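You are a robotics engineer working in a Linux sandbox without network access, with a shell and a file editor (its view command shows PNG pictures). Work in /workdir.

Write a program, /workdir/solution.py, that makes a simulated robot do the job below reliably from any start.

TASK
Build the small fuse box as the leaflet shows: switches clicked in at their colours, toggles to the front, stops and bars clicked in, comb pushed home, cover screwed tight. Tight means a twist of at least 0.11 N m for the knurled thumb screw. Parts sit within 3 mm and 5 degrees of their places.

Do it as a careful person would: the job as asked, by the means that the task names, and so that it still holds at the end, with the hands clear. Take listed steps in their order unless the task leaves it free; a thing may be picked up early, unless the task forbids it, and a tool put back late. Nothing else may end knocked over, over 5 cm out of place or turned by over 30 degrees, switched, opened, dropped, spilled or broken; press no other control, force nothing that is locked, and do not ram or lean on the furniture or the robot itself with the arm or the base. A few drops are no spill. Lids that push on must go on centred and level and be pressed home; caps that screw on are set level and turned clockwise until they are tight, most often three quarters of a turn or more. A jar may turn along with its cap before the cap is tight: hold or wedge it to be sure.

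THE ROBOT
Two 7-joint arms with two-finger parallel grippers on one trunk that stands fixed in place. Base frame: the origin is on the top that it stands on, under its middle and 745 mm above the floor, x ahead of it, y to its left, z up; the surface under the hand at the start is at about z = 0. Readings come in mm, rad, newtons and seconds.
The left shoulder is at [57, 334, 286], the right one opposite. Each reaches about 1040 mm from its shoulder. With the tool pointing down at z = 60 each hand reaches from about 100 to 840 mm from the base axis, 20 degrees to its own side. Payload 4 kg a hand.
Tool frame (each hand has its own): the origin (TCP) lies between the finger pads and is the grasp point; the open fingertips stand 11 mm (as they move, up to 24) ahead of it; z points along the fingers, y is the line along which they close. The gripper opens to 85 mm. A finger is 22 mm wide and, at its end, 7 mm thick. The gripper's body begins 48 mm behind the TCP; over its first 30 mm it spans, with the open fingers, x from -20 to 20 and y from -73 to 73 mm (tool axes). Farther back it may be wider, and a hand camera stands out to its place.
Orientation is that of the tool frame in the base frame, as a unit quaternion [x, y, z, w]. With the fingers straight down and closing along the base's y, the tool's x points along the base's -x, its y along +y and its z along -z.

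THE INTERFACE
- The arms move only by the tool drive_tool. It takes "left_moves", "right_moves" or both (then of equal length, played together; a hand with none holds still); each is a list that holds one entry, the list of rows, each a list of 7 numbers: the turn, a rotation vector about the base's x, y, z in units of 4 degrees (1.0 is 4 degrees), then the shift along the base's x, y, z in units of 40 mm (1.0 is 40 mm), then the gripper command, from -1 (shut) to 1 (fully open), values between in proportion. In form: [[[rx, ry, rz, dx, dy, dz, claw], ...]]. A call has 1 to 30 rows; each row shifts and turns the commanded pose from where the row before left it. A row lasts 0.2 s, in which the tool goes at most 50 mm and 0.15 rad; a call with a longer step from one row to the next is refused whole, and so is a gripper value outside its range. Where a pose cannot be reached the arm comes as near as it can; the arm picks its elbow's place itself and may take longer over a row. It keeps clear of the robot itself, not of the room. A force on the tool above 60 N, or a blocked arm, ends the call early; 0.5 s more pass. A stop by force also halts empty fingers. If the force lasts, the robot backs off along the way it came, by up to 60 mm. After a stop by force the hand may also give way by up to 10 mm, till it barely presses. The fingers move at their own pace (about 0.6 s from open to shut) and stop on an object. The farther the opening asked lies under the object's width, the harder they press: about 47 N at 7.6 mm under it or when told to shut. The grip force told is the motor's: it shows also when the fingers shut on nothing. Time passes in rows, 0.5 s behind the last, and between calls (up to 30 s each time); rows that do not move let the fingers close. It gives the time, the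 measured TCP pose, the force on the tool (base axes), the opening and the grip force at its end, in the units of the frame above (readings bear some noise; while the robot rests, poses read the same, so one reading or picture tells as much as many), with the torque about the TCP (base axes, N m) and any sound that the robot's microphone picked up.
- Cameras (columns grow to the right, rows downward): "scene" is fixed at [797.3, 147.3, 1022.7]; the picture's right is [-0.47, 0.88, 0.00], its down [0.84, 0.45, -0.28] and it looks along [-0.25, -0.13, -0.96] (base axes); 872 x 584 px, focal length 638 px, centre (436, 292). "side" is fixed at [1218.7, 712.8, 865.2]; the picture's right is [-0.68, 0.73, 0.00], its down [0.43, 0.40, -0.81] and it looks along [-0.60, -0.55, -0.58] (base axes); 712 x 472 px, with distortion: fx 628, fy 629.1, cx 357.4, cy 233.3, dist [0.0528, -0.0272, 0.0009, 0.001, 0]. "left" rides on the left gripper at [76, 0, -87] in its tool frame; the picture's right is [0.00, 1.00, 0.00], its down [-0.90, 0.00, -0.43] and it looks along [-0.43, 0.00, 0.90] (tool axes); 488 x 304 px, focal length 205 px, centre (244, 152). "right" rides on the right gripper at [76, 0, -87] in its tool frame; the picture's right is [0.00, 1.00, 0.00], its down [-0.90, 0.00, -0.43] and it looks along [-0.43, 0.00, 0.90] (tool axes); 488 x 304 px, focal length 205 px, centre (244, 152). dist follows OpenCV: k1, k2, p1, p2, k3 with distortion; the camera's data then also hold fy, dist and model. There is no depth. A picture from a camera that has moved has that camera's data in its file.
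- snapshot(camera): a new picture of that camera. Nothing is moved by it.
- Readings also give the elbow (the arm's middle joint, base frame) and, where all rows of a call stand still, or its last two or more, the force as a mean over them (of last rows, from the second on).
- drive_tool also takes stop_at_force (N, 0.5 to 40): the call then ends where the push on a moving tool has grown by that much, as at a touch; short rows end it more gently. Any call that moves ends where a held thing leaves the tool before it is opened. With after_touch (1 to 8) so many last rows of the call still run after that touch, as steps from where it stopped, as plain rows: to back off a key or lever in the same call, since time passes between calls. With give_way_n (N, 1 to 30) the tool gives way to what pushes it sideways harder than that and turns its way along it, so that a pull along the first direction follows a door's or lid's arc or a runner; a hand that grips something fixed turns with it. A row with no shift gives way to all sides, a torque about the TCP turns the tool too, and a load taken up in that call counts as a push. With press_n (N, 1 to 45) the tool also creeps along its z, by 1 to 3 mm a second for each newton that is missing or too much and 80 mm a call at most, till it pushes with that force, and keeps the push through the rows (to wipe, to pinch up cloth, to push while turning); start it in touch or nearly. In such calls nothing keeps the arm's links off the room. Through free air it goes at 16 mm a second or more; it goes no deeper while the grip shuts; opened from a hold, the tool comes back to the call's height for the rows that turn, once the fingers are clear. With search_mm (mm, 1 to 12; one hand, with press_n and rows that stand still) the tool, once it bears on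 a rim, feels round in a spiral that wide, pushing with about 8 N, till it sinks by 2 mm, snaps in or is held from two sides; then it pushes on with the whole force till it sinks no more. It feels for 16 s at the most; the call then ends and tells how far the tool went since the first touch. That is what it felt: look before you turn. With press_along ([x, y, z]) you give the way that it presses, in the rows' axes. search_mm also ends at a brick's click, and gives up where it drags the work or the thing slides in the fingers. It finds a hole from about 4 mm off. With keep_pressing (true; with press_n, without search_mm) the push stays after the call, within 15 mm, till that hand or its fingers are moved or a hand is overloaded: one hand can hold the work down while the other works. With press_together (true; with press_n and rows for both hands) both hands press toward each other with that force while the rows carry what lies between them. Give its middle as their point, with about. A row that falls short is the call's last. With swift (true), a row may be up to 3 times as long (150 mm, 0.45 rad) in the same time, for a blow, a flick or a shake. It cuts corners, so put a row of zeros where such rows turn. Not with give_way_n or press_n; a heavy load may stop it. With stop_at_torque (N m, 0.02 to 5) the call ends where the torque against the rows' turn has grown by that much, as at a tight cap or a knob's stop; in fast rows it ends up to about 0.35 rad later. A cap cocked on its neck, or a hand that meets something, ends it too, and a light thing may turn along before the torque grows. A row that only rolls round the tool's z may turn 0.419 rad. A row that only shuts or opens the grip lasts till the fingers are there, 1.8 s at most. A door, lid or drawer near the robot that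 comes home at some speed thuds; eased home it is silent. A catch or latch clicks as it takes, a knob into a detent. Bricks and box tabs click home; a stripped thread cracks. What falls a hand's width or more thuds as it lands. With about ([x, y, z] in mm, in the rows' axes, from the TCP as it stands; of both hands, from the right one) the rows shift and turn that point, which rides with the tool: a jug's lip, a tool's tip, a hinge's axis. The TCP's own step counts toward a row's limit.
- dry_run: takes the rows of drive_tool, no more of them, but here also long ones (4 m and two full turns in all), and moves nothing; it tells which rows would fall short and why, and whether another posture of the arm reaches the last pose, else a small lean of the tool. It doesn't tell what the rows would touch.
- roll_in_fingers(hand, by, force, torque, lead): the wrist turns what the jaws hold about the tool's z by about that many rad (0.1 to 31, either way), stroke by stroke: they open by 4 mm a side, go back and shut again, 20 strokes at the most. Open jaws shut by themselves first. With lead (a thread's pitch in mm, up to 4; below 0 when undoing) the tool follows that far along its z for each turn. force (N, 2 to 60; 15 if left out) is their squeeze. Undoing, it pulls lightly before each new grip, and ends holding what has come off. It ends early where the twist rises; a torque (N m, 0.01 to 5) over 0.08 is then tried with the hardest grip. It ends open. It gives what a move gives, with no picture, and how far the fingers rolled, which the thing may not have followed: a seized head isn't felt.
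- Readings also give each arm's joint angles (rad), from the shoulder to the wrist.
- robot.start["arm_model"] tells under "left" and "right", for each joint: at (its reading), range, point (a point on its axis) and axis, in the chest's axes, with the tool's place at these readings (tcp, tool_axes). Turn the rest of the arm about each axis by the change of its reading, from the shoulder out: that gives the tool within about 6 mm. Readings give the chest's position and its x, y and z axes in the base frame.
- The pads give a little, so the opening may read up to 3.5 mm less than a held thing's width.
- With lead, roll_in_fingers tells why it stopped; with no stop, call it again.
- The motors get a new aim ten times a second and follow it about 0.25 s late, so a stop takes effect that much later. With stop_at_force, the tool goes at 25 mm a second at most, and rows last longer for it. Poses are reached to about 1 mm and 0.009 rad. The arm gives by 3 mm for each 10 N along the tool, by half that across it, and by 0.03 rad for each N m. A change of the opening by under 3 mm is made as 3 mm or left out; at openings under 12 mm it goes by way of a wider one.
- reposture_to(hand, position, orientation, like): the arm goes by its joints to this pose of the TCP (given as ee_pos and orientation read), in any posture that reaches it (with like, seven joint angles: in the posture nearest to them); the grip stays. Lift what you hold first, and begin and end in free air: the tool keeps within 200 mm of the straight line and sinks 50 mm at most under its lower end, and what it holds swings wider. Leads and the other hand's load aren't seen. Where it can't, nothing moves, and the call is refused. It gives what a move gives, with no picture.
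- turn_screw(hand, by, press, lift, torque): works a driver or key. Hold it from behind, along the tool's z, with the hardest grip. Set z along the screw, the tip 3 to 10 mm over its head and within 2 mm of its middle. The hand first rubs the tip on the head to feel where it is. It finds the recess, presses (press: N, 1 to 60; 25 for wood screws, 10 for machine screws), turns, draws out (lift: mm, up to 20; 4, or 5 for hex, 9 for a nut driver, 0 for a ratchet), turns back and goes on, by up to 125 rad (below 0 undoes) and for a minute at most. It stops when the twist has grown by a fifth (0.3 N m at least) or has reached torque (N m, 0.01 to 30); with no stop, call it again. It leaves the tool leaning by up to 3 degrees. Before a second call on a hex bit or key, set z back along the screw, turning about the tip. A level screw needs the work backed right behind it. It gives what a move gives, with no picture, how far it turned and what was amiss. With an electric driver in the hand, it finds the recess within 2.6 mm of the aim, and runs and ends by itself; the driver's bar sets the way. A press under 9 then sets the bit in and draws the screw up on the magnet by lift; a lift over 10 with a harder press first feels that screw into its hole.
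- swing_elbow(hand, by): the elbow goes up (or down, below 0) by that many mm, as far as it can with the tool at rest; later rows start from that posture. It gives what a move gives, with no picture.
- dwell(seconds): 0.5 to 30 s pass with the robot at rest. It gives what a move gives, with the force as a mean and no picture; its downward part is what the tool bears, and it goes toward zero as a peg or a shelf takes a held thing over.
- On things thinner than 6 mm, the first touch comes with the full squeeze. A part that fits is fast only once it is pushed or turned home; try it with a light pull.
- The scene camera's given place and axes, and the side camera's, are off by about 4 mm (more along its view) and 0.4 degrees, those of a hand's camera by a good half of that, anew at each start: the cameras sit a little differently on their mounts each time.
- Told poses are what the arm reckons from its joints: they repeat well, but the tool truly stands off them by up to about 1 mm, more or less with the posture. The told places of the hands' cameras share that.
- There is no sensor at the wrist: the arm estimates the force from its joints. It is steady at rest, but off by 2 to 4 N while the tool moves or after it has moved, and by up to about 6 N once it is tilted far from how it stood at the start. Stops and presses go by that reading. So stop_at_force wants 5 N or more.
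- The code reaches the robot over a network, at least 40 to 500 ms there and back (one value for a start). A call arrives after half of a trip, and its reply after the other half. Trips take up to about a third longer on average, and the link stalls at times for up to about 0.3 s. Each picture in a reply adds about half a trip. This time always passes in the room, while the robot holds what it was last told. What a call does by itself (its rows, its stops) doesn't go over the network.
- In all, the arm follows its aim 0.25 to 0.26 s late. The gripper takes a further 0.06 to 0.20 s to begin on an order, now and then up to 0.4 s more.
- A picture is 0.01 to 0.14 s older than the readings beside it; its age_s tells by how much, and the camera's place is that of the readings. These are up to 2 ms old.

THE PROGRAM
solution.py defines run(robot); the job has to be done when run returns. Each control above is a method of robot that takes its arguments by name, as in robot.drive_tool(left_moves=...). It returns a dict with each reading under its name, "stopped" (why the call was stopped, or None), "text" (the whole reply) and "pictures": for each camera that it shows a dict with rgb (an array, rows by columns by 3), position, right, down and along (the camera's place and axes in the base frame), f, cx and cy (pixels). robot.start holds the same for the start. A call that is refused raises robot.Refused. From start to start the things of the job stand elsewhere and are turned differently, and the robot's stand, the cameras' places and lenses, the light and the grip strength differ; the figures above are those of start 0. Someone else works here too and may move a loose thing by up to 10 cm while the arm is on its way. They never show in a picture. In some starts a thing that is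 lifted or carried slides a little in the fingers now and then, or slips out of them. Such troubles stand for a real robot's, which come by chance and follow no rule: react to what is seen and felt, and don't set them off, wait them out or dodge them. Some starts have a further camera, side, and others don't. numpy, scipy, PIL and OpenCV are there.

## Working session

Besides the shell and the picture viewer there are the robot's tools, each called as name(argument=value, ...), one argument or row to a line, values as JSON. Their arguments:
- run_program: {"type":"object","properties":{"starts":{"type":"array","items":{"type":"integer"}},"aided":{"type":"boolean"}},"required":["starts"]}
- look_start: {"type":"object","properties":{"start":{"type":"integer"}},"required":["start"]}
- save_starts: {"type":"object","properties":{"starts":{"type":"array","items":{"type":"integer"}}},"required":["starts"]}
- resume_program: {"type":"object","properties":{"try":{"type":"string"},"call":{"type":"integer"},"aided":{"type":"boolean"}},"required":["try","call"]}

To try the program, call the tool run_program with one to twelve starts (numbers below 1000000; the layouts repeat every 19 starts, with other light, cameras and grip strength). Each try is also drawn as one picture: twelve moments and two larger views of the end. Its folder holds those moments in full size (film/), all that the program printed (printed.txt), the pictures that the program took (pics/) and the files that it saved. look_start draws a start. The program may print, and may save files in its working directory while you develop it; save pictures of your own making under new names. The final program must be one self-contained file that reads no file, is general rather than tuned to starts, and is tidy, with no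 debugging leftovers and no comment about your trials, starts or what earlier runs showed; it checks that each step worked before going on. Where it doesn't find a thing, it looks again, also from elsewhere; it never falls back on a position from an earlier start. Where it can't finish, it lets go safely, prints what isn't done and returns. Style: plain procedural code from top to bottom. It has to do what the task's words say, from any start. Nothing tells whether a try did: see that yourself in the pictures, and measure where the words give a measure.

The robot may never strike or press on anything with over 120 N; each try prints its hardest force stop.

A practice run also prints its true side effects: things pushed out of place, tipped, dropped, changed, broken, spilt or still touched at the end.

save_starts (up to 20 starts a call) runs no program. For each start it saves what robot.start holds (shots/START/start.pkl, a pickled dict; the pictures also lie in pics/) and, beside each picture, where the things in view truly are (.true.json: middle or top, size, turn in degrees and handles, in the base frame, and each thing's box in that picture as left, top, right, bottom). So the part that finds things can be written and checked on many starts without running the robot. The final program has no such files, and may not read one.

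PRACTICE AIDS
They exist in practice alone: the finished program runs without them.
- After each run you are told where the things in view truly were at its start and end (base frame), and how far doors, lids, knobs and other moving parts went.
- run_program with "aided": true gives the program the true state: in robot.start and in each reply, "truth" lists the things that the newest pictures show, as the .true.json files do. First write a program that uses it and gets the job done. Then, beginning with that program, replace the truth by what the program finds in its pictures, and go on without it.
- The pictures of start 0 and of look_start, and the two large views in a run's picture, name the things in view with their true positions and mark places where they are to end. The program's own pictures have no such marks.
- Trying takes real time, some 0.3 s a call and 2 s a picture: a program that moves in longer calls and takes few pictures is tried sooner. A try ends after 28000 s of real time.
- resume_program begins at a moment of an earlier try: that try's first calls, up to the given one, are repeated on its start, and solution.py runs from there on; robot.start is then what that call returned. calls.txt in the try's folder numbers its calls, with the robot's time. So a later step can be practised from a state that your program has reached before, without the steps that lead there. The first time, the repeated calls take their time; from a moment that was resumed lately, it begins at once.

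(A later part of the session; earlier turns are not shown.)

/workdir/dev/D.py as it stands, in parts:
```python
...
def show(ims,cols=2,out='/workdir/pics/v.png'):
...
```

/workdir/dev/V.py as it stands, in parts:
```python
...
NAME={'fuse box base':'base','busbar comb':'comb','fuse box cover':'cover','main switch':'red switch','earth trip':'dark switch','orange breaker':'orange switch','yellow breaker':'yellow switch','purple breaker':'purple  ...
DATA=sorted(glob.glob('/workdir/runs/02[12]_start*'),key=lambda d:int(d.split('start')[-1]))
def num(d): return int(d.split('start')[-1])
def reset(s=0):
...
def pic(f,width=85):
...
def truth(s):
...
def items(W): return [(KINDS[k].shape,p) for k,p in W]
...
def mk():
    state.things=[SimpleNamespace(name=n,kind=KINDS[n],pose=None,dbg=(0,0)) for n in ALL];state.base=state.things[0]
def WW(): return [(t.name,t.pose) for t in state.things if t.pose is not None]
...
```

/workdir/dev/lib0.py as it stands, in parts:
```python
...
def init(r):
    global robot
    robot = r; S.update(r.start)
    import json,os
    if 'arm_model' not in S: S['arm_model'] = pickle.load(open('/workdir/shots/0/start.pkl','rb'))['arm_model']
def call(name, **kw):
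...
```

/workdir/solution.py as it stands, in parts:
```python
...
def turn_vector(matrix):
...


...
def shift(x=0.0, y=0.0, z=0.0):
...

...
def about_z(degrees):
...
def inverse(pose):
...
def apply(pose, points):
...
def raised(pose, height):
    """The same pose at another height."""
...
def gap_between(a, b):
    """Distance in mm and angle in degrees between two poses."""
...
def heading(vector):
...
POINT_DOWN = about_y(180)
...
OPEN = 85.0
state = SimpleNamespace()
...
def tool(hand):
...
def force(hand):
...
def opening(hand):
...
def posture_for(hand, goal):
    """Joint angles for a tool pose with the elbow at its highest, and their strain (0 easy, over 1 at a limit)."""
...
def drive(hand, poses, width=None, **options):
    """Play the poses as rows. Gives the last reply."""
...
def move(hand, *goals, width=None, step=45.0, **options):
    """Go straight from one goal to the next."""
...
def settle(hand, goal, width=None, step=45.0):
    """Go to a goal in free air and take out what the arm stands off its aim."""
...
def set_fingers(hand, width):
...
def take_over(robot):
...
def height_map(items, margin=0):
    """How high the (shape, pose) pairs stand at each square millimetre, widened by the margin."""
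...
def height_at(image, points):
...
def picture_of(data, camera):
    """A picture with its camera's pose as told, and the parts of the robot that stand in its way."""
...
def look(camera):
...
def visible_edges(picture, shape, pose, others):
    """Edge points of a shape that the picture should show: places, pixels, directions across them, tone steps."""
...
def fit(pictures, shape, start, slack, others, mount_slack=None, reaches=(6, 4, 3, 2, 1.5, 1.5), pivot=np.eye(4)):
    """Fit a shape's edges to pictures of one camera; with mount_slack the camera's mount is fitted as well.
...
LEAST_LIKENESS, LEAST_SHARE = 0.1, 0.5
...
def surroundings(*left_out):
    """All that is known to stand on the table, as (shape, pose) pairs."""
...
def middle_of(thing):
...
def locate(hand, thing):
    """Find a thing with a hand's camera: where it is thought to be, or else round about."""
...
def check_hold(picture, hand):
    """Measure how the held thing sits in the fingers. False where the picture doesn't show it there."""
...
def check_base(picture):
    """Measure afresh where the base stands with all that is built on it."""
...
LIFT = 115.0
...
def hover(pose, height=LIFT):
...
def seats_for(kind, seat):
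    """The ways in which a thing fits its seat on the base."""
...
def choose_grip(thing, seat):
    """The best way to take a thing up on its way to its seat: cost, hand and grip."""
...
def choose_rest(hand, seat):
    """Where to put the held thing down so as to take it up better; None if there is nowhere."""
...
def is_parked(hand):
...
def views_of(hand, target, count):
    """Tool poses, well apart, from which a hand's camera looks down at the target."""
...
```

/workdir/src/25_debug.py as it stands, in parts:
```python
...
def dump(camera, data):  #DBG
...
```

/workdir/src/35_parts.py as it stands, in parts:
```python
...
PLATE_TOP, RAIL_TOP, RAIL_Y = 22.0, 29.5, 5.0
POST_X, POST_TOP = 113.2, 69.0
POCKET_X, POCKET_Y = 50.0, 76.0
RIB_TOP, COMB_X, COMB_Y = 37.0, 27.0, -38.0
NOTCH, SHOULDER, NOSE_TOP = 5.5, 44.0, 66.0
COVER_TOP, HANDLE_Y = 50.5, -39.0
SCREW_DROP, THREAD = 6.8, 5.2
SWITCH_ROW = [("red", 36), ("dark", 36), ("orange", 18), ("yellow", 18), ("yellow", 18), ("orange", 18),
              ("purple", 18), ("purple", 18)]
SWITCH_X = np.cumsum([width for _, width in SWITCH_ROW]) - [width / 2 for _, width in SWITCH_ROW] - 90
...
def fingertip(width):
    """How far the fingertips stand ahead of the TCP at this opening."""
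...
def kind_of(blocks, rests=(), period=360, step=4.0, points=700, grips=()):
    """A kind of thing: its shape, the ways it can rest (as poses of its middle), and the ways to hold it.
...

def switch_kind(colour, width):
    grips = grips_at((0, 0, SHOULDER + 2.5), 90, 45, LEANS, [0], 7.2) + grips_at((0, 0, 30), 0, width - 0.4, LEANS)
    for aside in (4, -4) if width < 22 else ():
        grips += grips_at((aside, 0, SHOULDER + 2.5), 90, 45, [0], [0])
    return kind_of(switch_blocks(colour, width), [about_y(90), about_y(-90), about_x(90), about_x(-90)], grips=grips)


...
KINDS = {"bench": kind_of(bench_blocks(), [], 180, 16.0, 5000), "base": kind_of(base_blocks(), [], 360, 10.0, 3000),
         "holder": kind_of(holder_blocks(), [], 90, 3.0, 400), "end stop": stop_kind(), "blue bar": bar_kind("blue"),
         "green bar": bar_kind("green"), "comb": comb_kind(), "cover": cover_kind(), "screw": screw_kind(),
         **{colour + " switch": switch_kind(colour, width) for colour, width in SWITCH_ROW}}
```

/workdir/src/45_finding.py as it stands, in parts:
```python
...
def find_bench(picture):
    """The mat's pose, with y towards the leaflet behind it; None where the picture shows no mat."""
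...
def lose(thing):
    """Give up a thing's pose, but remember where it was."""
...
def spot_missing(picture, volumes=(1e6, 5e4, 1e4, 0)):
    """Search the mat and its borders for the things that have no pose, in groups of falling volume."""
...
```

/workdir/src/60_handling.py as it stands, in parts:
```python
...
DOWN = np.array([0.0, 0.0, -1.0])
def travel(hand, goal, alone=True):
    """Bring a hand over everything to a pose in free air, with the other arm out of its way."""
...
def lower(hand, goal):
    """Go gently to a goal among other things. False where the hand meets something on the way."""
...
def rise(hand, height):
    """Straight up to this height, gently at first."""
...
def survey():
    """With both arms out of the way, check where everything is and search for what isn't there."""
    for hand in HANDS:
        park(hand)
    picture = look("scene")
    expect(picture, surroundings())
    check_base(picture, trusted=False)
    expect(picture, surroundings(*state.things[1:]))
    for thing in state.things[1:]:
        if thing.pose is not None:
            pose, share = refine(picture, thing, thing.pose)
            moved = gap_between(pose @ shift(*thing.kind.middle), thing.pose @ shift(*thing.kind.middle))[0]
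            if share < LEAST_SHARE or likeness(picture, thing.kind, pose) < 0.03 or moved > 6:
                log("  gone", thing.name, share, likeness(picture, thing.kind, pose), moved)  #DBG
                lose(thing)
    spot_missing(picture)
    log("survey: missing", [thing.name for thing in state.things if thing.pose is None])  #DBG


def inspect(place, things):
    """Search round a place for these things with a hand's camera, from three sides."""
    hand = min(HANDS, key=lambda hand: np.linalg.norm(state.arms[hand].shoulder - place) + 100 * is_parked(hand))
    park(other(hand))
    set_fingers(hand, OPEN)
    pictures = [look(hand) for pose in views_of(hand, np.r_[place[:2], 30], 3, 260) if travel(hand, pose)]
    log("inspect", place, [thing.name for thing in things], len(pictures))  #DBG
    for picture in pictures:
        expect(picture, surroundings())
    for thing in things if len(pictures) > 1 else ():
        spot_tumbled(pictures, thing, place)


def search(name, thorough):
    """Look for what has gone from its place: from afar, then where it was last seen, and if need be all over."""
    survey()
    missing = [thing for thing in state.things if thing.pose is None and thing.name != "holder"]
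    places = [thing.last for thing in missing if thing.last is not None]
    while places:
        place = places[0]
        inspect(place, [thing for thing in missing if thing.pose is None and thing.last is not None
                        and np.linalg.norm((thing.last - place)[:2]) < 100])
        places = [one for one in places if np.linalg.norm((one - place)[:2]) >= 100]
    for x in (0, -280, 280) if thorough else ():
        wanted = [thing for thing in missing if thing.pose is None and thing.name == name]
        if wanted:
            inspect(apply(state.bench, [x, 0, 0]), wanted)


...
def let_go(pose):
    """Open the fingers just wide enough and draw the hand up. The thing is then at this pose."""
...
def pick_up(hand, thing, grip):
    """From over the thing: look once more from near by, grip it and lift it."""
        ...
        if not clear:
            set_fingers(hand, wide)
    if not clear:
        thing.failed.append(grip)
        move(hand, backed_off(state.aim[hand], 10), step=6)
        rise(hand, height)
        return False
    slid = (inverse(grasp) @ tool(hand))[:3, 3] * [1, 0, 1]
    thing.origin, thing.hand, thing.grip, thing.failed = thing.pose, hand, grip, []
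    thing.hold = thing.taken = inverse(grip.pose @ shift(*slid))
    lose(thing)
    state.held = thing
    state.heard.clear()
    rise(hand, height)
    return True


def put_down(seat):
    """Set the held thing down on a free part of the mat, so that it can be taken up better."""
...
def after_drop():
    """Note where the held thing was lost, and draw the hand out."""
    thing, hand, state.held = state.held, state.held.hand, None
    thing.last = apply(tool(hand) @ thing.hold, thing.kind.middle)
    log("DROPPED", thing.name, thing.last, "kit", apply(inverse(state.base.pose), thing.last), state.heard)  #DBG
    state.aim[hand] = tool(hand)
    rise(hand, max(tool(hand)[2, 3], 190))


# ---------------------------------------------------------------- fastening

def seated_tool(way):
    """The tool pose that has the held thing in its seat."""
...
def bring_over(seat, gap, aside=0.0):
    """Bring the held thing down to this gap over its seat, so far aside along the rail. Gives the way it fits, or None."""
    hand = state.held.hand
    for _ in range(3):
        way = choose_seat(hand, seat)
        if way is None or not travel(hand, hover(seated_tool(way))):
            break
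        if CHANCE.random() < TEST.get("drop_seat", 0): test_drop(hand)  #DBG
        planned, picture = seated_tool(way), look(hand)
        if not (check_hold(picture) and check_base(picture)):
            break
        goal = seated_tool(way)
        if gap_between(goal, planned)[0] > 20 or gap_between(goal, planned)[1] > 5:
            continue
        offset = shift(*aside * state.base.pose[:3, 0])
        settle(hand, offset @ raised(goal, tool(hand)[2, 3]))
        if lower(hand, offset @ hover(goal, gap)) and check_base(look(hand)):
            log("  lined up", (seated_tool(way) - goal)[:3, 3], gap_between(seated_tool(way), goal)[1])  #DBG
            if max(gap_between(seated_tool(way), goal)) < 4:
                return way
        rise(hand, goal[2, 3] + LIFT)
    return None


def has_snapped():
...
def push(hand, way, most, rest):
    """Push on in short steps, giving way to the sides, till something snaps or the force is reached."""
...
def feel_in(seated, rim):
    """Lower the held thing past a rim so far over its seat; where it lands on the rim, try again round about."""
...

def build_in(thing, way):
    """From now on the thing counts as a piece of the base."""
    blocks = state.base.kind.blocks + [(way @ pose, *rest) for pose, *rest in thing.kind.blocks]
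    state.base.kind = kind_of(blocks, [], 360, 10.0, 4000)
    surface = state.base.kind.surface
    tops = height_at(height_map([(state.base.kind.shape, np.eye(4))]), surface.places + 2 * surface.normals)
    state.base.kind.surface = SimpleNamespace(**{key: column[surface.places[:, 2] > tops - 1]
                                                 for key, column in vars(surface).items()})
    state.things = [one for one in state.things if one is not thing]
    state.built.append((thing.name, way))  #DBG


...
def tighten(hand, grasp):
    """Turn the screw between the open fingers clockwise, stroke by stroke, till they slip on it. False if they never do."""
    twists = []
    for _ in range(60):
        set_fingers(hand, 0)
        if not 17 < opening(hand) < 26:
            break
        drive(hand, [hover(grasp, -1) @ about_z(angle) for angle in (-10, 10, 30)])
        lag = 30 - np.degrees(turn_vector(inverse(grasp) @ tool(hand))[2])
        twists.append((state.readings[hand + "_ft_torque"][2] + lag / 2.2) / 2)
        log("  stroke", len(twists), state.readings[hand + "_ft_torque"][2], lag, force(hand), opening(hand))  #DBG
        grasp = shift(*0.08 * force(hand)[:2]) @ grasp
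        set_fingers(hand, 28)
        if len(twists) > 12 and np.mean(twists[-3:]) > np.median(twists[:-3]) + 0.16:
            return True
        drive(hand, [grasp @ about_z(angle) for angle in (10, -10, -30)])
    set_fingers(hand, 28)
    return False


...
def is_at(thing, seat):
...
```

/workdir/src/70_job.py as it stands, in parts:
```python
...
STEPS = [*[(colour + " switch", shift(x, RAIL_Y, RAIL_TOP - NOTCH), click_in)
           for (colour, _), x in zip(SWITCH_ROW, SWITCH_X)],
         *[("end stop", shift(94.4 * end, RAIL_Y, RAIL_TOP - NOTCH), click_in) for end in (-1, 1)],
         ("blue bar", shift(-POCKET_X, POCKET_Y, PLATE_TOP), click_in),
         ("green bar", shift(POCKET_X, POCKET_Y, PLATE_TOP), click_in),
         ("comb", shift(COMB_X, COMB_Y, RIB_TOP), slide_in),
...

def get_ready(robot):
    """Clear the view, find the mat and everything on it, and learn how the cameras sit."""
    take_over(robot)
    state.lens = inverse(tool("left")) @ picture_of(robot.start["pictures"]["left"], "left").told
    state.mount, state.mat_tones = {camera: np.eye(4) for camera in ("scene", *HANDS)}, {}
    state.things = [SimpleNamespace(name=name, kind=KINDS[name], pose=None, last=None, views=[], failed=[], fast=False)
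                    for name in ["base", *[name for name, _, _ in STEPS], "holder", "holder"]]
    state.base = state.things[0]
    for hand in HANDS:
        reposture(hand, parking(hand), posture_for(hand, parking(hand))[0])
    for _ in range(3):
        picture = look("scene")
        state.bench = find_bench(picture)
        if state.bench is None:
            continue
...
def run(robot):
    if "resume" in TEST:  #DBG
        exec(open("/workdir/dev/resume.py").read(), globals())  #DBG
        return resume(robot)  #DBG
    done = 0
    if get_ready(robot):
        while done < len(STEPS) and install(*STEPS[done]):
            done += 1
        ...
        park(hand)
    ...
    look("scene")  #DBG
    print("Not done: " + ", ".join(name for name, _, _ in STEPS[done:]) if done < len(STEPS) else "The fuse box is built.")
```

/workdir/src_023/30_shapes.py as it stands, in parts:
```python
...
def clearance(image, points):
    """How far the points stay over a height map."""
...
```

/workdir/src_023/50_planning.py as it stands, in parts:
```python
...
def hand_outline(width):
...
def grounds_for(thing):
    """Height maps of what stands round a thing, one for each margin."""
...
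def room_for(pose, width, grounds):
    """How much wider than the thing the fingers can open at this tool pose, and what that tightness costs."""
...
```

```bash
cd /workdir && python - <<'E'
def sub(f,a,b,n=1):
    t=open(f).read()
    assert t.count(a)>=1,(f,a)
    open(f,'w').write(t.replace(a,b) if n==0 else t.replace(a,b,n))
def cut(f,start,end,new):
    t=open(f).read()
    i=t.index(start); j=t.index(end,i) if end else len(t)
    open(f,'w').write(t[:i]+new+t[j:])
f='src/60_handling.py'
sub(f,'check_base(picture, trusted=False)','check_base(picture)')
sub(f,'''def inspect(place, things):
    """Search round a place for these things with a hand's camera, from three sides."""
    hand = min(HANDS, key=lambda hand: np.linalg.norm(state.arms[hand].shoulder - place) + 100 * is_parked(hand))
''','''def hand_for(place):
    return min(HANDS, key=lambda hand: np.linalg.norm(state.arms[hand].shoulder - place) + 200 * is_parked(hand))


def inspect(place, things):
    """Search round a place for these things with a hand's camera, from three sides."""
    hand = hand_for(place)
''')
sub(f,'''def search(name, thorough):''','''def look_again(thing):
    lose(thing)
    inspect(thing.last, [thing])


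def search(name, thorough):''')
t=open(f).read()
i=t.index('# ---------------------------------------------------------------- fastening')
open(f,'w').write(t[:i].rstrip('\n')+'\n')
open('src/65_fasten.py','w').write(t[i:t.index('def build_in')]+'''def is_at(thing, seat, leeway=(3, 3, 3), angle=5):
    """Whether a thing is no farther from a seat than the leeway along each axis of the kit, and no more askew."""
    pose = inverse(state.base.pose) @ thing.pose
    return any((np.abs((pose - way)[:3] @ np.r_[thing.kind.middle, 1]) < leeway).all() and gap_between(pose, way)[1] < angle
               for way in seats_for(thing.kind, seat))


def sits_at(thing, seat, leeway=(2, 2, 2), angle=4):
    """Check in pictures, from where the hand is or else from other sides, that a thing sits at a seat."""
    place = apply(state.base.pose @ seat, thing.kind.middle)
    hand = hand_for(place)
    for view in range(3):
        if view and not all(travel(hand, pose) for pose in views_of(hand, place, 2, 240)[view - 1:view]):
            continue
        picture, thing.pose, thing.views = look(hand), state.base.pose @ seat, []
        if check_base(picture):
            thing.pose, share = fit([picture], thing.kind.shape, state.base.pose @ seat, [2, 2, 0.4, 0.5, 0.5, 2],
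                                    surroundings(thing), pivot=shift(*thing.kind.middle))
            log("  sits", (inverse(state.base.pose @ seat) @ thing.pose)[:3, 3], gap_between(state.base.pose @ seat, thing.pose)[1], "share", share)  #DBG
            if share > LEAST_SHARE and is_at(thing, seat, leeway, angle):
                return True
    return False


def build_in(thing, seat):
    """If the thing is seen in its seat, it counts as a piece of the base from now on."""
    if not sits_at(thing, seat):
        return False
    kind = kind_of(state.base.kind.blocks + [(seat @ pose, *rest) for pose, *rest in thing.kind.blocks], [], 360, 10.0, 4000)
    tops = height_at(height_map([(kind.shape, np.eye(4))]), kind.surface.places + 2 * kind.surface.normals)
    kind.surface = SimpleNamespace(**{key: column[kind.surface.places[:, 2] > tops - 1]
                                      for key, column in vars(kind.surface).items()})
    state.base.kind, state.things = kind, [one for one in state.things if one is not thing]
    state.built.append((thing.name, seat))  #DBG
    return True


def click_in(seat):
    """Press the held switch, stop or bar into its seat till it clicks."""
    thing, hand = state.held, state.held.hand
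    aside = 0.0 if "bar" in thing.name else 2.5 * (np.sign(seat[0, 3]) if "stop" in thing.name else 1)
    for attempt in range(3):
        way = bring_over(seat, 12, aside)
        if way is None:
            return
        seated = shift(*0.1 * aside * state.base.pose[:3, 0]) @ seated_tool(way)
        settle(hand, hover(seated, 10))
        rest = force(hand)
        lower(hand, hover(seated, 1))
        log("  down", (tool(hand) - seated)[:3, 3], force(hand) - rest)  #DBG
        if tool(hand)[2, 3] < seated[2, 3] + 4:
            push(hand, DOWN, 44 + 4 * attempt, rest)
        thing.fast = has_snapped() or not lower(hand, hover(tool(hand), 15))
        if thing.fast:
            return let_go(state.base.pose @ way)
        rise(hand, seated[2, 3] + LIFT)


def check_click(thing, seat):
    return thing.fast and is_at(thing, seat) and build_in(thing, seat)


def lay_on_ribs(seat):
    """Lay the held comb on its ribs, in front of the switches."""
    hand, way = state.held.hand, bring_over(seat, 12)
    if way is not None:
        settle(hand, hover(seated_tool(way), 10))
        lower(hand, hover(seated_tool(way), -1.5))
        let_go(state.base.pose @ way)


def push_home(thing, seat):
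    """Push the comb along its ribs into the switches, with the tips of the shut fingers."""
    if not (is_at(thing, shift(y=7) @ seat, (5, 17, 3), 10) and check_base(look(hand_for(middle_of(thing))))):
        return False
    hand, way = hand_for(middle_of(thing)), state.base.pose[:3, 1]
    poses = [state.base.pose @ shift(COMB_X + 2.5, COMB_Y - 22.5, RIB_TOP + 2.5) @ about_z(angle) @ POINT_DOWN
             @ shift(z=-fingertip(0)) for angle in (90, -90)]
    home = min(poses, key=lambda pose: posture_for(hand, pose)[1] + gap_between(pose, tool(hand))[1] / 300)
    start = shift(*-32 * way) @ home
    set_fingers(hand, 0)
    if travel(hand, hover(start)) and lower(hand, start):
        log("COMB READY")  #DBG
        look(hand)  #DBG
        settle(hand, start)
        move(hand, shift(*0.5 * way) @ home, step=3)
        log("  comb", (tool(hand) - home)[:3, 3], force(hand), state.heard)  #DBG
        move(hand, shift(*-6 * way) @ home)
    rise(hand, home[2, 3] + LIFT)
    set_fingers(hand, OPEN)
    return build_in(thing, shift(COMB_X, COMB_Y, RIB_TOP))


def slip_in(seat):
    """Lower the held cover over the switches, or the held screw into its hole."""
    hand, rim = state.held.hand, SCREW_DROP if state.held.name == "screw" else COVER_DROP
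    for _ in range(3):
        way = bring_over(seat, rim + 13)
        if way is None:
            return
        seated = seated_tool(way)
        if feel_in(seated, rim):
            return let_go(state.base.pose @ way)
        rise(hand, seated[2, 3] + LIFT)


def check_cover(thing, seat):
    return is_at(thing, seat) and build_in(thing, seat)


def tighten(hand, grasp):
    """Turn the screw between the open fingers clockwise, stroke by stroke, till they slip on it. False if they never do."""
    twists = []
    for _ in range(60):
        set_fingers(hand, 0)
        if not 17 < opening(hand) < 26:
            break
        drive(hand, [hover(grasp, -1) @ about_z(angle) for angle in (-10, 10, 30)])
        lag = 30 - np.degrees(turn_vector(inverse(grasp) @ tool(hand))[2])
        twists.append((state.readings[hand + "_ft_torque"][2] + lag / 2.2) / 2)
        log("  stroke", len(twists), state.readings[hand + "_ft_torque"][2], lag, force(hand), opening(hand))  #DBG
        grasp = shift(*0.08 * force(hand)[:2]) @ grasp
        set_fingers(hand, 28)
        if len(twists) > 12 and np.mean(twists[-3:]) > np.median(twists[:-3]) + 0.16:
            return True
        drive(hand, [grasp @ about_z(angle) for angle in (10, -10, -30)])
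    set_fingers(hand, 28)
    return False


def turn_tight(thing, seat):
    """Screw in the thumb screw that stands in its hole."""
    if not is_at(thing, shift(z=-THREAD / 2) @ seat, (3, 3, THREAD), 20):
        return False
    tight = shift(z=-THREAD) @ seat
    grasps = [(hand, state.base.pose @ tight @ shift(z=15) @ about_z(flip) @ POINT_DOWN @ shift(z=-fingertip(22)))
              for hand in HANDS for flip in (0, 180)]
    hand, grasp = min(grasps, key=lambda pair: 0.4 * is_parked(pair[0]) + gap_between(pair[1], tool(pair[0]))[1] / 500
                      + max(posture_for(pair[0], pair[1] @ about_z(angle))[1] for angle in range(-30, 31, 15)))
    set_fingers(hand, 28)
    if not (travel(hand, hover(grasp, 50)) and (sits_at(thing, seat) or sits_at(thing, tight))):
        return False
    grasp = shift(*(thing.pose - grasp)[:2, 3]) @ grasp
    slipped = travel(hand, hover(grasp, 50)) and settle(hand, hover(grasp, 28)) and lower(hand, grasp) \\
        and settle(hand, grasp @ about_z(-30)) and tighten(hand, grasp)
    move(hand, raised(grasp, tool(hand)[2, 3]))
    rise(hand, grasp[2, 3] + 50)
    return slipped and build_in(thing, tight)


def install(name, seat, bring_in, finish):
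    """Fetch a thing of this name, by way of the mat where it needs another grip, bring it into its seat and finish it."""
    seen, chosen, setbacks = None, None, 0
    log("=====", name, "cpu", time.process_time(), "MB", resource.getrusage(resource.RUSAGE_SELF).ru_maxrss // 1000)  #DBG
    for _ in range(80):
        things = [thing for thing in state.things if thing.name == name and thing.pose is not None]
        if any(finish(thing, seat) for thing in things):
            return True
        plans = [(*choose_grip(thing, seat), thing) for thing in [one for one in things if one is chosen] or things]
        cost, hand, grip, thing = min(plans, key=lambda plan: plan[0], default=(np.inf, None, None, None))
        if cost == np.inf:
            log("no plan", len(things))  #DBG
            setbacks += 1
            if setbacks > 4:
                break
            look_again(thing) if thing and setbacks % 2 else search(name, setbacks > 1)
            continue
        above = hover(thing.pose @ grip.pose)
        distance, angle = gap_between(tool(hand), above)
        log("plan", hand, "cost", cost, "grip", grip.width, grip.seats, "tool", above[:3, 3], heading(above[:3, 0]), "lean", np.degrees(np.arccos(-above[2, 2] * 0.999999)))  #DBG
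        if seen is not thing or distance > 30 or angle > 15:
            seen = thing if travel(hand, above) and locate(hand, thing) else None
            if seen is None:
                look_again(thing)
            continue
        seen, chosen = None, thing
        try:
            if not pick_up(hand, thing, grip):
                look_again(thing)
                continue
            setbacks = 0
            if check_hold(look(hand)):
                bring_in(seat)
            if state.held:
                put_down(seat)
        except Dropped:
            after_drop()
            search(name, False)
    return False
''')
sub(f,'''    thing.last = apply(tool(hand) @ thing.hold, thing.kind.middle)
''','''    thing.last, thing.fast = apply(tool(hand) @ thing.hold, thing.kind.middle), has_snapped()
''')
sub(f,'''    thing.origin, thing.hand, thing.grip, thing.failed = thing.pose, hand, grip, []''','''    thing.origin, thing.hand, thing.grip, thing.failed, thing.fast = thing.pose, hand, grip, [], False''')
sub('src/35_parts.py','SCREW_DROP, THREAD = 6.8, 5.2','COVER_DROP, SCREW_DROP, THREAD = 20.0, 6.8, 5.2')
cut('src/70_job.py','STEPS = ','def get_ready','''STEPS = [*[(colour + " switch", shift(x, RAIL_Y, RAIL_TOP - NOTCH), click_in, check_click)
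           for (colour, _), x in zip(SWITCH_ROW, SWITCH_X)],
         *[("end stop", shift(94.4 * end, RAIL_Y, RAIL_TOP - NOTCH), click_in, check_click) for end in (-1, 1)],
         ("blue bar", shift(-POCKET_X, POCKET_Y, PLATE_TOP), click_in, check_click),
         ("green bar", shift(POCKET_X, POCKET_Y, PLATE_TOP), click_in, check_click),
         ("comb", shift(COMB_X, COMB_Y - 20, RIB_TOP), lay_on_ribs, push_home),
         ("cover", shift(0, 0, PLATE_TOP), slip_in, check_cover),
         *[("screw", shift(POST_X * end, RAIL_Y, PLATE_TOP + COVER_TOP - SCREW_DROP), slip_in, turn_tight)
           for end in (-1, 1)]]


''')
sub('src/70_job.py','[name for name, _, _ in STEPS]','[step[0] for step in STEPS]')
sub('src/70_job.py','name for name, _, _ in STEPS[done:]','step[0] for step in STEPS[done:]')
E
cat > dev/R.py <<'E'
"""offline replay from dump.pkl"""
from D import *
import time
def records(run):
    out=[]
    with open(run+'/dump.pkl','rb') as f:
        while True:
            try: out.append(pickle.load(f))
            except EOFError: return out
def rundir(n,s): return f'/workdir/runs/{n:03d}_start{s}'
_kinds={}
def restore(rec,robot=None):
    if robot is None: robot=SimpleNamespace(start=pickle.load(open('/workdir/shots/0/start.pkl','rb')))
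    take_over(robot)
    state.readings.update(rec['readings']); state.calls=rec['call']
    state.mount,state.mat_tones,state.bench,state.lens=dict(rec['mount']),dict(rec['mat_tones']),rec['bench'],rec['lens']
    state.width,state.aim,state.built=dict(rec['width']),dict(rec['aim']),list(rec['built'])
    state.things=[SimpleNamespace(**t,kind=KINDS[t['name']],views=[]) for t in rec['things']];state.base=state.things[0]
    for t in state.things:
        if hasattr(t,'grip'): t.grip=min(t.kind.grips,key=lambda g:np.abs(g.pose-t.grip.pose).sum())
    state.held=([t for t,h in zip(state.things,rec['held']) if h]+[None])[0]
    key=len(rec['built'])
    if key:
        if key not in _kinds: _kinds[key]=built_kind(KINDS['base'].blocks+[(seat@p,*r) for n,seat in rec['built'] for p,*r in KINDS[n].blocks])
        state.base.kind=_kinds[key]
    data=dict(rec['data'],rgb=cv2.imdecode(rec['jpg'],1))
    p=picture_of(data,rec['camera']);p.raw=data['rgb'];return p
def at(recs,call): return [r for r in recs if r['call']<=call][-1]
def overlay(p,W,s=2,others=[]):
    im=cv2.resize(p.raw,None,fx=s,fy=s,interpolation=cv2.INTER_CUBIC)
    for sh,q in W:
        for u,v in visible_edges(p,sh,q,others)[1]: im[int(v*s),int(u*s)]=(0,255,0);im[int(v*s),int(u*s)-1]=(255,0,255)
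    return im
def log(*words):
    print(" ".join(f"{w:.2f}" if isinstance(w,(float,np.floating)) else np.array2string(w,precision=1,suppress_small=True,separator=",").replace(" ","") if isinstance(w,np.ndarray) else str(w) for w in words))
import L; L.log=log
E
python - <<'E'
def sub(f,a,b,n=1):
    t=open(f).read()
    assert t.count(a)>=1,(f,a)
    open(f,'w').write(t.replace(a,b) if n==0 else t.replace(a,b,n))
f='/workdir/src/65_fasten.py'
t=open(f).read()
i=t.index('    kind = kind_of(state.base.kind.blocks'); j=t.index('    state.built.append')
t=t[:i]+'''    state.base.kind = built_kind(state.base.kind.blocks + [(seat @ pose, *rest) for pose, *rest in thing.kind.blocks])
    state.things = [one for one in state.things if one is not thing]
'''+t[j:]
open(f,'w').write(t)
sub('/workdir/src/35_parts.py','def switch_kind(','''def built_kind(blocks):
    """The base with what is built on it; what lies hidden under something is left out of its looks."""
    kind = kind_of(blocks, [], 360, 10.0, 4000)
    tops = height_at(height_map([(kind.shape, np.eye(4))]), kind.surface.places + 2 * kind.surface.normals)
    kind.surface = SimpleNamespace(**{key: column[kind.surface.places[:, 2] > tops - 1]
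                                      for key, column in vars(kind.surface).items()})
    return kind


def switch_kind(''')
E
cd /workdir && python build.py && python -m pyflakes solution.py 2>&1 | head; python -c "
import solution as s
print([ (g.seats,g.pose[:3,0].round(1).tolist()) for g in s.KINDS['cover'].grips if g.seats])"; cat dev/t9.py | head -30; cat dev/both.sh
```

```text
1885 lines
python3.13: No module named pyflakes
[(np.True_, [-0.0, 1.0, -0.0])]
from V import *
def log(*a): pass
import L; L.log=log
for d in DATA:
    s=num(d)
    if len(sys.argv)>1 and str(s) not in sys.argv: continue
    reset(s);W,B,T=truth(s);mk();state.held=None
    state.lens=state.cam_in_tool
    p=pic(sorted(glob.glob(d+f'/pics/*_scene.png'))[1])
    state.bench=find_bench(p);spot_missing(p)
    t=time.time();out=[]
    print(s,'views',[[round(heading(v[:3,0])) for v in views_of(h,apply(state.base.pose,[0,0,20]),3)] for h in HANDS],end=' ')
    for name,seat,_ in STEPS:
        for leg in range(4):
            plans=[(*choose_grip(th,seat),th) for th in state.things if th.name==name and th.pose is not None]
            cost,hand,grip,th=min(plans,key=lambda p:p[0],default=(np.inf,0,0,0))
            if cost==np.inf: out.append(name+' INF');state.things=[x for x in state.things if x is not th];break
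            lean=np.degrees(np.arccos(-(th.pose@grip.pose)[2,2]*.99999))
            state.held,th.grip,th.hold,p0,th.pose=th,grip,inverse(grip.pose),th.pose,None
            way=choose_seat(hand,seat)
            out.append(f'{name[:3]}:{hand[0]}{cost:.1f}'+(f'/{lean:.0f}' if lean>2 else ''))
            if way is not None:
                state.held=None;build_in(th,way);break
            th.pose=choose_rest(hand,seat);state.held=None;out[-1]+='>'
    print(' '.join(out),round(time.time()-t))
(python $1 0 1 2 3 4 5 6 > /tmp/a.txt 2>&1 &  python $1 7 9 13 14 16 18 27 > /tmp/b.txt 2>&1; wait); cat /tmp/a.txt /tmp/b.txt
```

```bash
cd /workdir && cat > dev/lint.py <<'E'
import ast,builtins,sys
src=open('/workdir/solution.py').read();tree=ast.parse(src)
import symtable
top=symtable.symtable(src,'s','exec');names={s.get_name() for s in top.get_symbols() if s.is_assigned() or s.is_imported() or s.is_namespace()}
used=set()
def walk(t):
    for s in t.get_symbols():
        if s.is_referenced() and (s.is_global() or t is top):
            used.add(s.get_name())
            if s.get_name() not in names and not hasattr(builtins,s.get_name()): print('undefined',s.get_name(),'in',t.get_name())
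        if t is not top and t.get_type()=='function' and s.is_local() and not s.is_referenced() and s.get_name() not in('_',) and not s.get_name().startswith('.') and not any(s.get_name() in [x.get_name() for x in c.get_symbols()] for c in t.get_children()): print('unused local',s.get_name(),'in',t.get_name())
    for c in t.get_children(): walk(c)
walk(top);print('unused globals',sorted(names-used-{'run'}))
print('long lines',[i+1 for i,l in enumerate(src.split('\n')) if len(l)>125 and '#DBG' not in l])
E
python dev/lint.py; python - <<'E'
t=open('/workdir/dev/V.py').read()
t=t.replace("pose=None,dbg=(0,0))","pose=None,dbg=(0,0),last=None,views=[],failed=[],fast=False)")
open('/workdir/dev/V.py','w').write(t)
t=open('/workdir/dev/t9.py').read()
t=t.replace("[0,0,20]),3)","[0,0,20]),3,290)").replace("for name,seat,_ in STEPS","for name,seat,*_ in STEPS").replace("build_in(th,way);break","state.base.kind=built_kind(state.base.kind.blocks+[(way@p,*r) for p,*r in th.kind.blocks]);state.things=[x for x in state.things if x is not th];break").replace("th.pose=choose_rest(hand,seat)","th.origin=p0;th.pose=choose_rest(hand,seat)[0]")
open('/workdir/dev/t9.py','w').write(t)
E
time sh dev/both.sh dev/t9.py 2>&1 | cut -c1-420
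```

```text
unused local step in move
unused local signs in edge_points
unused local signs in corners
unused local paint in base_blocks
unused local seats in grips_at
unused local pose in grips_at
unused local tops in built_kind
unused local kind in merit
unused local every in merit
unused local step in grid
unused local scene in visible_edges
unused local left_out in surroundings
unused local most in spot_missing
unused local least in spot_missing
unused local floor in tumbled_guesses
unused local down in check_hold
unused local fitted in check_hold
unused local thing in grounds_for
unused local pose in efforts
unused local grounds in efforts
unused local seating in efforts
unused local seat in seats_for
unused local exact in seating_efforts
unused local kind in free_poses
unused local spot_pose in free_poses
unused local upright in detours
unused local hand in choose_seat
unused local grounds in choose_seat
unused local hand in choose_rest
unused local height in plan_way
unused local name in search
unused local chosen in install
undefined resume in run
unused globals ['PAD', '_', 'switch_kind', 'turn_tight']
long lines [1336]
0 views [[163, -17, -107], [-120, 60, -30]] red:l0.5 dar:l0.5 ora:r0.5 yel:l0.5 yel:l0.5 ora:l0.5 pur:r0.5 pur:l0.8 end:l0.5 end:l0.5 blu:l1.0 gre:l0.9 com:r0.9 cov:r2.5> cov:l0.5 scr:r0.5 scr:r5.7> scr:r2.7/52 11
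1 views [[165, -15, -105], [-117, 63, -27]] red:l0.5 dar:l0.5 ora:l0.5 yel:l0.5 yel:l0.5 ora:r0.7 pur:r0.5 pur:l0.8 end:l0.5 end:l0.5 blu:l0.9 gre:l8.2> gre:l5.2/38> gre:l0.9 com:r0.9 cov:r2.5> cov:l0.5 scr:r0.5 scr:r0.5 10
2 views [[172, -8, -98], [-114, 66, -24]] red:l0.5 dar:r7.8> dar:l4.8/52> dar:l0.5 ora:l0.5 yel:l0.5 yel:l0.5 ora:r0.5 pur:r0.5 pur:r0.5 end:r0.5 end:r0.5 blu:l0.9 gre:r1.4 com:r4.9/30> com:r0.9 cov:r1.3 scr:r1.4 scr:r1.5/20 7
3 views [[172, -8, -98], [-115, 65, -25]] red:l0.5 dar:l0.8 ora:l0.5 yel:l0.5 yel:l0.5 ora:l0.5 pur:l0.5 pur:l0.5 end:l1.3 end:l3.5/20> end:l0.5 blu:l3.9/20> blu:l0.9 gre:l9.2/20> gre:l5.2/60> gre:l0.9 com:r1.8 cov:l0.5 scr:r0.5 scr:r0.5 17
4 views [[166, -14, -104], [-123, 57, -33]] red:l0.5 dar:l4.8/60> dar:l0.5 ora:l0.5 yel:l0.5 yel:l0.5 ora:r0.5 pur:r0.5 pur:r0.5 end:l0.5 end:l1.1 blu:l0.9 gre:l2.9> gre:r0.9 com:r0.9 cov:r1.2 scr:r0.5 screw INF 9
5 views [[173, -7, -97], [-111, 69, -21]] red:l0.5 dar:l0.6 ora:l0.5 yel:l0.5 yel:l0.5 ora:l0.5 pur:l0.5 pur:l0.5 end:l0.9 end:l3.5/20> end:l0.5 blu:r5.2/45> blu:l0.9 gre:l3.9/20> gre:l0.9 com:l1.5 cov:r1.3 scr:l0.5 scr:l0.5 15
6 views [[172, -8, -98], [-109, 71, -19]] red:l0.5 dar:l0.5 ora:l0.5 yel:l0.5 yel:l0.5 ora:l0.5 pur:l0.5 pur:l0.5 end:l0.7 end:l3.5/20> end:l0.5 blu:l9.2/20> blu:l5.2/60> blu:l0.9 gre:l3.9/20> gre:l0.9 com:l1.6 cov:l0.5 scr:r0.5 scr:r0.5 17
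7 views [[170, -10, -100], [-118, 62, -28]] red:l0.6 dar:l0.5 ora:l0.5 yel:l0.5 yel:l0.5 ora:l0.5 pur:l0.5 pur:l0.5 end:l1.2 end:l3.5/20> end:l0.5 blu:l1.5 gre:l3.9/20> gre:l0.9 com:r2.2 cov:l0.5 scr:r0.5 scr:l0.5 11
9 views [[173, -7, -97], [-115, 65, -25]] red:l0.5 dar:l0.6 ora:l0.5 yel:l0.5 yel:l0.5 ora:l0.5 pur:l0.5 pur:l0.5 end:l0.9 end stop INF blu:l2.0 gre:l3.9/20> gre:l0.9 com:r1.9 cov:r1.3 scr:l0.5 scr:l0.7 9
13 views [[162, -18, -108], [-120, 60, -30]] red:l0.5 dar:l0.5 ora:r0.5 yel:l0.5 yel:l0.5 ora:l0.5 pur:r0.5 pur:l1.0 end:l0.5 end:l0.5 blu:l0.9 gre:l0.9 com:r0.9 cov:r2.5> cov:l0.5 scr:r0.5 scr:r0.5 5
14 views [[158, -7, -112], [-126, 54, -36]] red:r0.5 dar:l0.5 ora:l0.5 yel:l0.5 yel:l0.5 ora:l0.5 pur:r0.5 pur:l0.5 end:r0.5 end:l0.5 blue bar INF gre:l0.9 com:r0.9 cov:r0.8 scr:r0.5 scr:r0.5 5
16 views [[172, -8, -98], [-109, 71, -19]] red:l0.5 dar:l0.5 ora:r0.5 yel:l0.5 yel:r0.5 ora:l0.8 pur:l0.7 pur:l0.8 end:l0.5 end:l0.5 blu:l8.2> blu:r5.2/45> blu:l0.9 gre:l0.9 com:r0.9 cov:r1.2 scr:r0.5 scr:r0.5 11
18 views [[172, -8, -98], [-112, 68, -22]] red:l0.5 dar:l0.6 ora:l0.5 yel:l0.5 yel:l0.5 ora:l0.5 pur:l0.5 pur:l0.5 end:l0.8 end:l3.5/20> end:l0.5 blu:l1.7 gre:l3.9/20> gre:l0.9 com:l2.0 cov:l3.2> cov:r1.2 scr:l0.5 scr:l0.5 14
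27 views [[178, -2, -92], [-105, 75, -15]] red:l0.5 dar:l0.5 ora:r0.5 yel:l0.5 yel:r0.5 ora:l0.8 pur:l0.7 pur:l0.8 end:l0.5 end:l0.5 blu:l0.9 gre:l0.9 com:r0.9 cov:r1.1 scr:l0.7 scr:r0.5 4
real	2m30.676s
user	4m34.090s
sys	0m0.795s
```

```bash
cd /workdir && cat > dev/t10.py <<'E'
from V import *
def log(*a): pass
import L; L.log=log
ims=[]
for s,name,drop in ((9,'end stop',('switch',)),(14,'blue bar',('switch','stop')),(3,'end stop',('switch',))):
    d=[x for x in DATA if num(x)==s][0]
    reset(s);W,B,T=truth(s);mk();state.held=None
    state.lens=state.cam_in_tool
    p=pic(sorted(glob.glob(d+f'/pics/*_scene.png'))[1])
    state.bench=find_bench(p);spot_missing(p)
    ims.append(overlay(p,WW(),1))
    state.things=[t for t in state.things if not any(k in t.name for k in drop)]
    for th in state.things:
        if th.name==name and th.pose is not None:
            print(s,name,middle_of(th),th.pose[2,:3],heading(th.pose[:3,0]),[ (t['centre'],t['yaw'],t['tilt']) for t in T if NAME[t['name']]==name])
            g=grounds_for(th)
            for gr in th.kind.grips:
                P=th.pose@gr.pose;lean=np.degrees(np.arccos(-P[2,2]*.99999))
                if lean<(35 if 'stop' in name else 62) and abs(P[2,1])<.3: print('   w',gr.width,gr.seats,'lean',round(lean),'x',round(heading(P[:3,0])),'strain',[round(float(max(posture_for(h,q)[1] for q in (P,hover(P)))),1) for h in HANDS],'room',room_for(P,gr.width,g)[1],round(clearance(g[2],apply(P,hand_outline(round(gr.width+6)))),1))
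            if s!=14: break
show(ims[:2],2)
E
cd dev && python t10.py
```

```text
9 end stop [750.87 263.12  26.  ] [0. 0. 1.] 135.8541508631681 [([750.0, 261.0, 26.0], 135.0, 0), ([780.0, 231.0, 26.0], 135.0, 0)]
   w 7.8 False lean 30 x -134 strain [0.0, inf] room 0.0 14.0
   w 7.8 False lean 30 x 46 strain [0.0, inf] room 0.0 14.0
   w 7.8 False lean 20 x -134 strain [0.0, inf] room 0.0 14.0
   w 7.8 False lean 20 x 46 strain [0.0, inf] room 0.0 14.0
   w 7.8 False lean 0 x -134 strain [0.5, inf] room 0.0 14.0
   w 7.8 False lean 0 x 46 strain [0.5, inf] room 0.0 14.0
   w 7.8 False lean 20 x -134 strain [inf, inf] room 0.0 14.0
   w 7.8 False lean 20 x 46 strain [inf, inf] room 0.0 14.0
   w 7.8 False lean 30 x -134 strain [inf, inf] room 0.0 14.0
   w 7.8 False lean 30 x 46 strain [inf, inf] room 0.0 14.0
   w 48 False lean 30 x -44 strain [inf, inf] room 0.0 7.0
   w 48 False lean 30 x 136 strain [inf, inf] room 0.0 7.0
   w 48 False lean 20 x -44 strain [inf, inf] room 0.0 7.0
   w 48 False lean 20 x 136 strain [inf, inf] room 0.0 7.0
   w 48 False lean 20 x -44 strain [0.0, inf] room 0.0 7.0
   w 48 False lean 20 x 136 strain [0.0, inf] room 0.0 7.0
   w 48 False lean 30 x -44 strain [0.0, inf] room 0.0 7.0
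   w 48 False lean 30 x 136 strain [0.0, inf] room 0.0 7.0
   w 48 True lean 0 x -44 strain [0.3, inf] room 0.0 18.1
   w 48 True lean 0 x 136 strain [0.3, inf] room 0.0 18.1
   w 48 True lean 0 x -44 strain [0.8, inf] room 0.0 18.1
   w 48 True lean 0 x 136 strain [0.8, inf] room 0.0 18.1
14 blue bar [572.3  73.8  16. ] [-0.  1.  0.] 158.59444583311958 [([570.0, 75.0, 16.0], 158.0, 90)]
   w 80 False lean 45 x -111 strain [0.0, 0.0] room inf -23.2
   w 80 False lean 45 x 69 strain [0.0, 0.0] room inf -1.4
   w 80 False lean 32 x -111 strain [0.0, 0.0] room inf -2.1
   w 80 False lean 32 x 69 strain [0.0, 0.0] room inf -2.1
   w 80 False lean 20 x -111 strain [0.0, 0.0] room inf -2.9
   w 80 False lean 20 x 69 strain [0.0, 0.0] room inf -2.9
   w 80 False lean 0 x -111 strain [0.0, 0.0] room inf -4.7
   w 80 False lean 0 x 69 strain [0.0, 0.0] room inf -4.7
   w 80 False lean 20 x -111 strain [0.0, inf] room inf -2.9
   w 80 False lean 20 x 69 strain [0.0, inf] room inf -2.9
   w 80 False lean 38 x -111 strain [0.0, inf] room inf -1.7
   w 80 False lean 38 x 69 strain [0.0, inf] room inf -1.7
   w 80 False lean 45 x -111 strain [0.0, inf] room inf -4.1
   w 80 False lean 45 x 69 strain [0.0, inf] room inf -4.1
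   w 80 False lean 52 x -111 strain [0.0, inf] room inf -4.4
   w 80 False lean 52 x 69 strain [0.0, inf] room inf -7.8
   w 80 False lean 60 x -111 strain [0.0, inf] room inf -4.9
   w 80 False lean 60 x 69 strain [0.0, inf] room inf -26.2
3 end stop [759.05 267.39  26.  ] [0. 0. 1.] 136.17862996626297 [([750.0, 261.0, 26.0], 135.0, 0), ([780.0, 231.0, 26.0], 135.0, 0)]
   w 7.8 False lean 30 x -134 strain [0.0, inf] room 0.0 14.0
   w 7.8 False lean 30 x 46 strain [0.0, inf] room 0.0 14.0
   w 7.8 False lean 20 x -134 strain [0.0, inf] room 0.0 14.0
   w 7.8 False lean 20 x 46 strain [0.0, inf] room 0.0 14.0
   w 7.8 False lean 0 x -134 strain [0.9, inf] room 0.0 14.0
   w 7.8 False lean 0 x 46 strain [0.9, inf] room 0.0 14.0
   w 7.8 False lean 20 x -134 strain [inf, inf] room 0.0 14.0
   w 7.8 False lean 20 x 46 strain [inf, inf] room 0.0 14.0
   w 7.8 False lean 30 x -134 strain [inf, inf] room 0.0 14.0
   w 7.8 False lean 30 x 46 strain [inf, inf] room 0.0 14.0
   w 48 False lean 30 x -44 strain [inf, inf] room 0.4 7.0
   w 48 False lean 30 x 136 strain [inf, inf] room 0.4 7.0
   w 48 False lean 20 x -44 strain [inf, inf] room 0.0 7.0
   w 48 False lean 20 x 136 strain [inf, inf] room 0.0 7.0
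   w 48 False lean 20 x -44 strain [0.0, inf] room 0.0 7.0
   w 48 False lean 20 x 136 strain [0.0, inf] room 0.0 7.0
   w 48 False lean 30 x -44 strain [0.0, inf] room 0.0 7.0
   w 48 False lean 30 x 136 strain [0.0, inf] room 0.0 7.0
   w 48 True lean 0 x -44 strain [0.6, inf] room 0.0 18.1
   w 48 True lean 0 x 136 strain [0.6, inf] room 0.0 18.1
   w 48 True lean 0 x -44 strain [inf, inf] room 0.0 18.1
   w 48 True lean 0 x 136 strain [inf, inf] room 0.0 18.1
```

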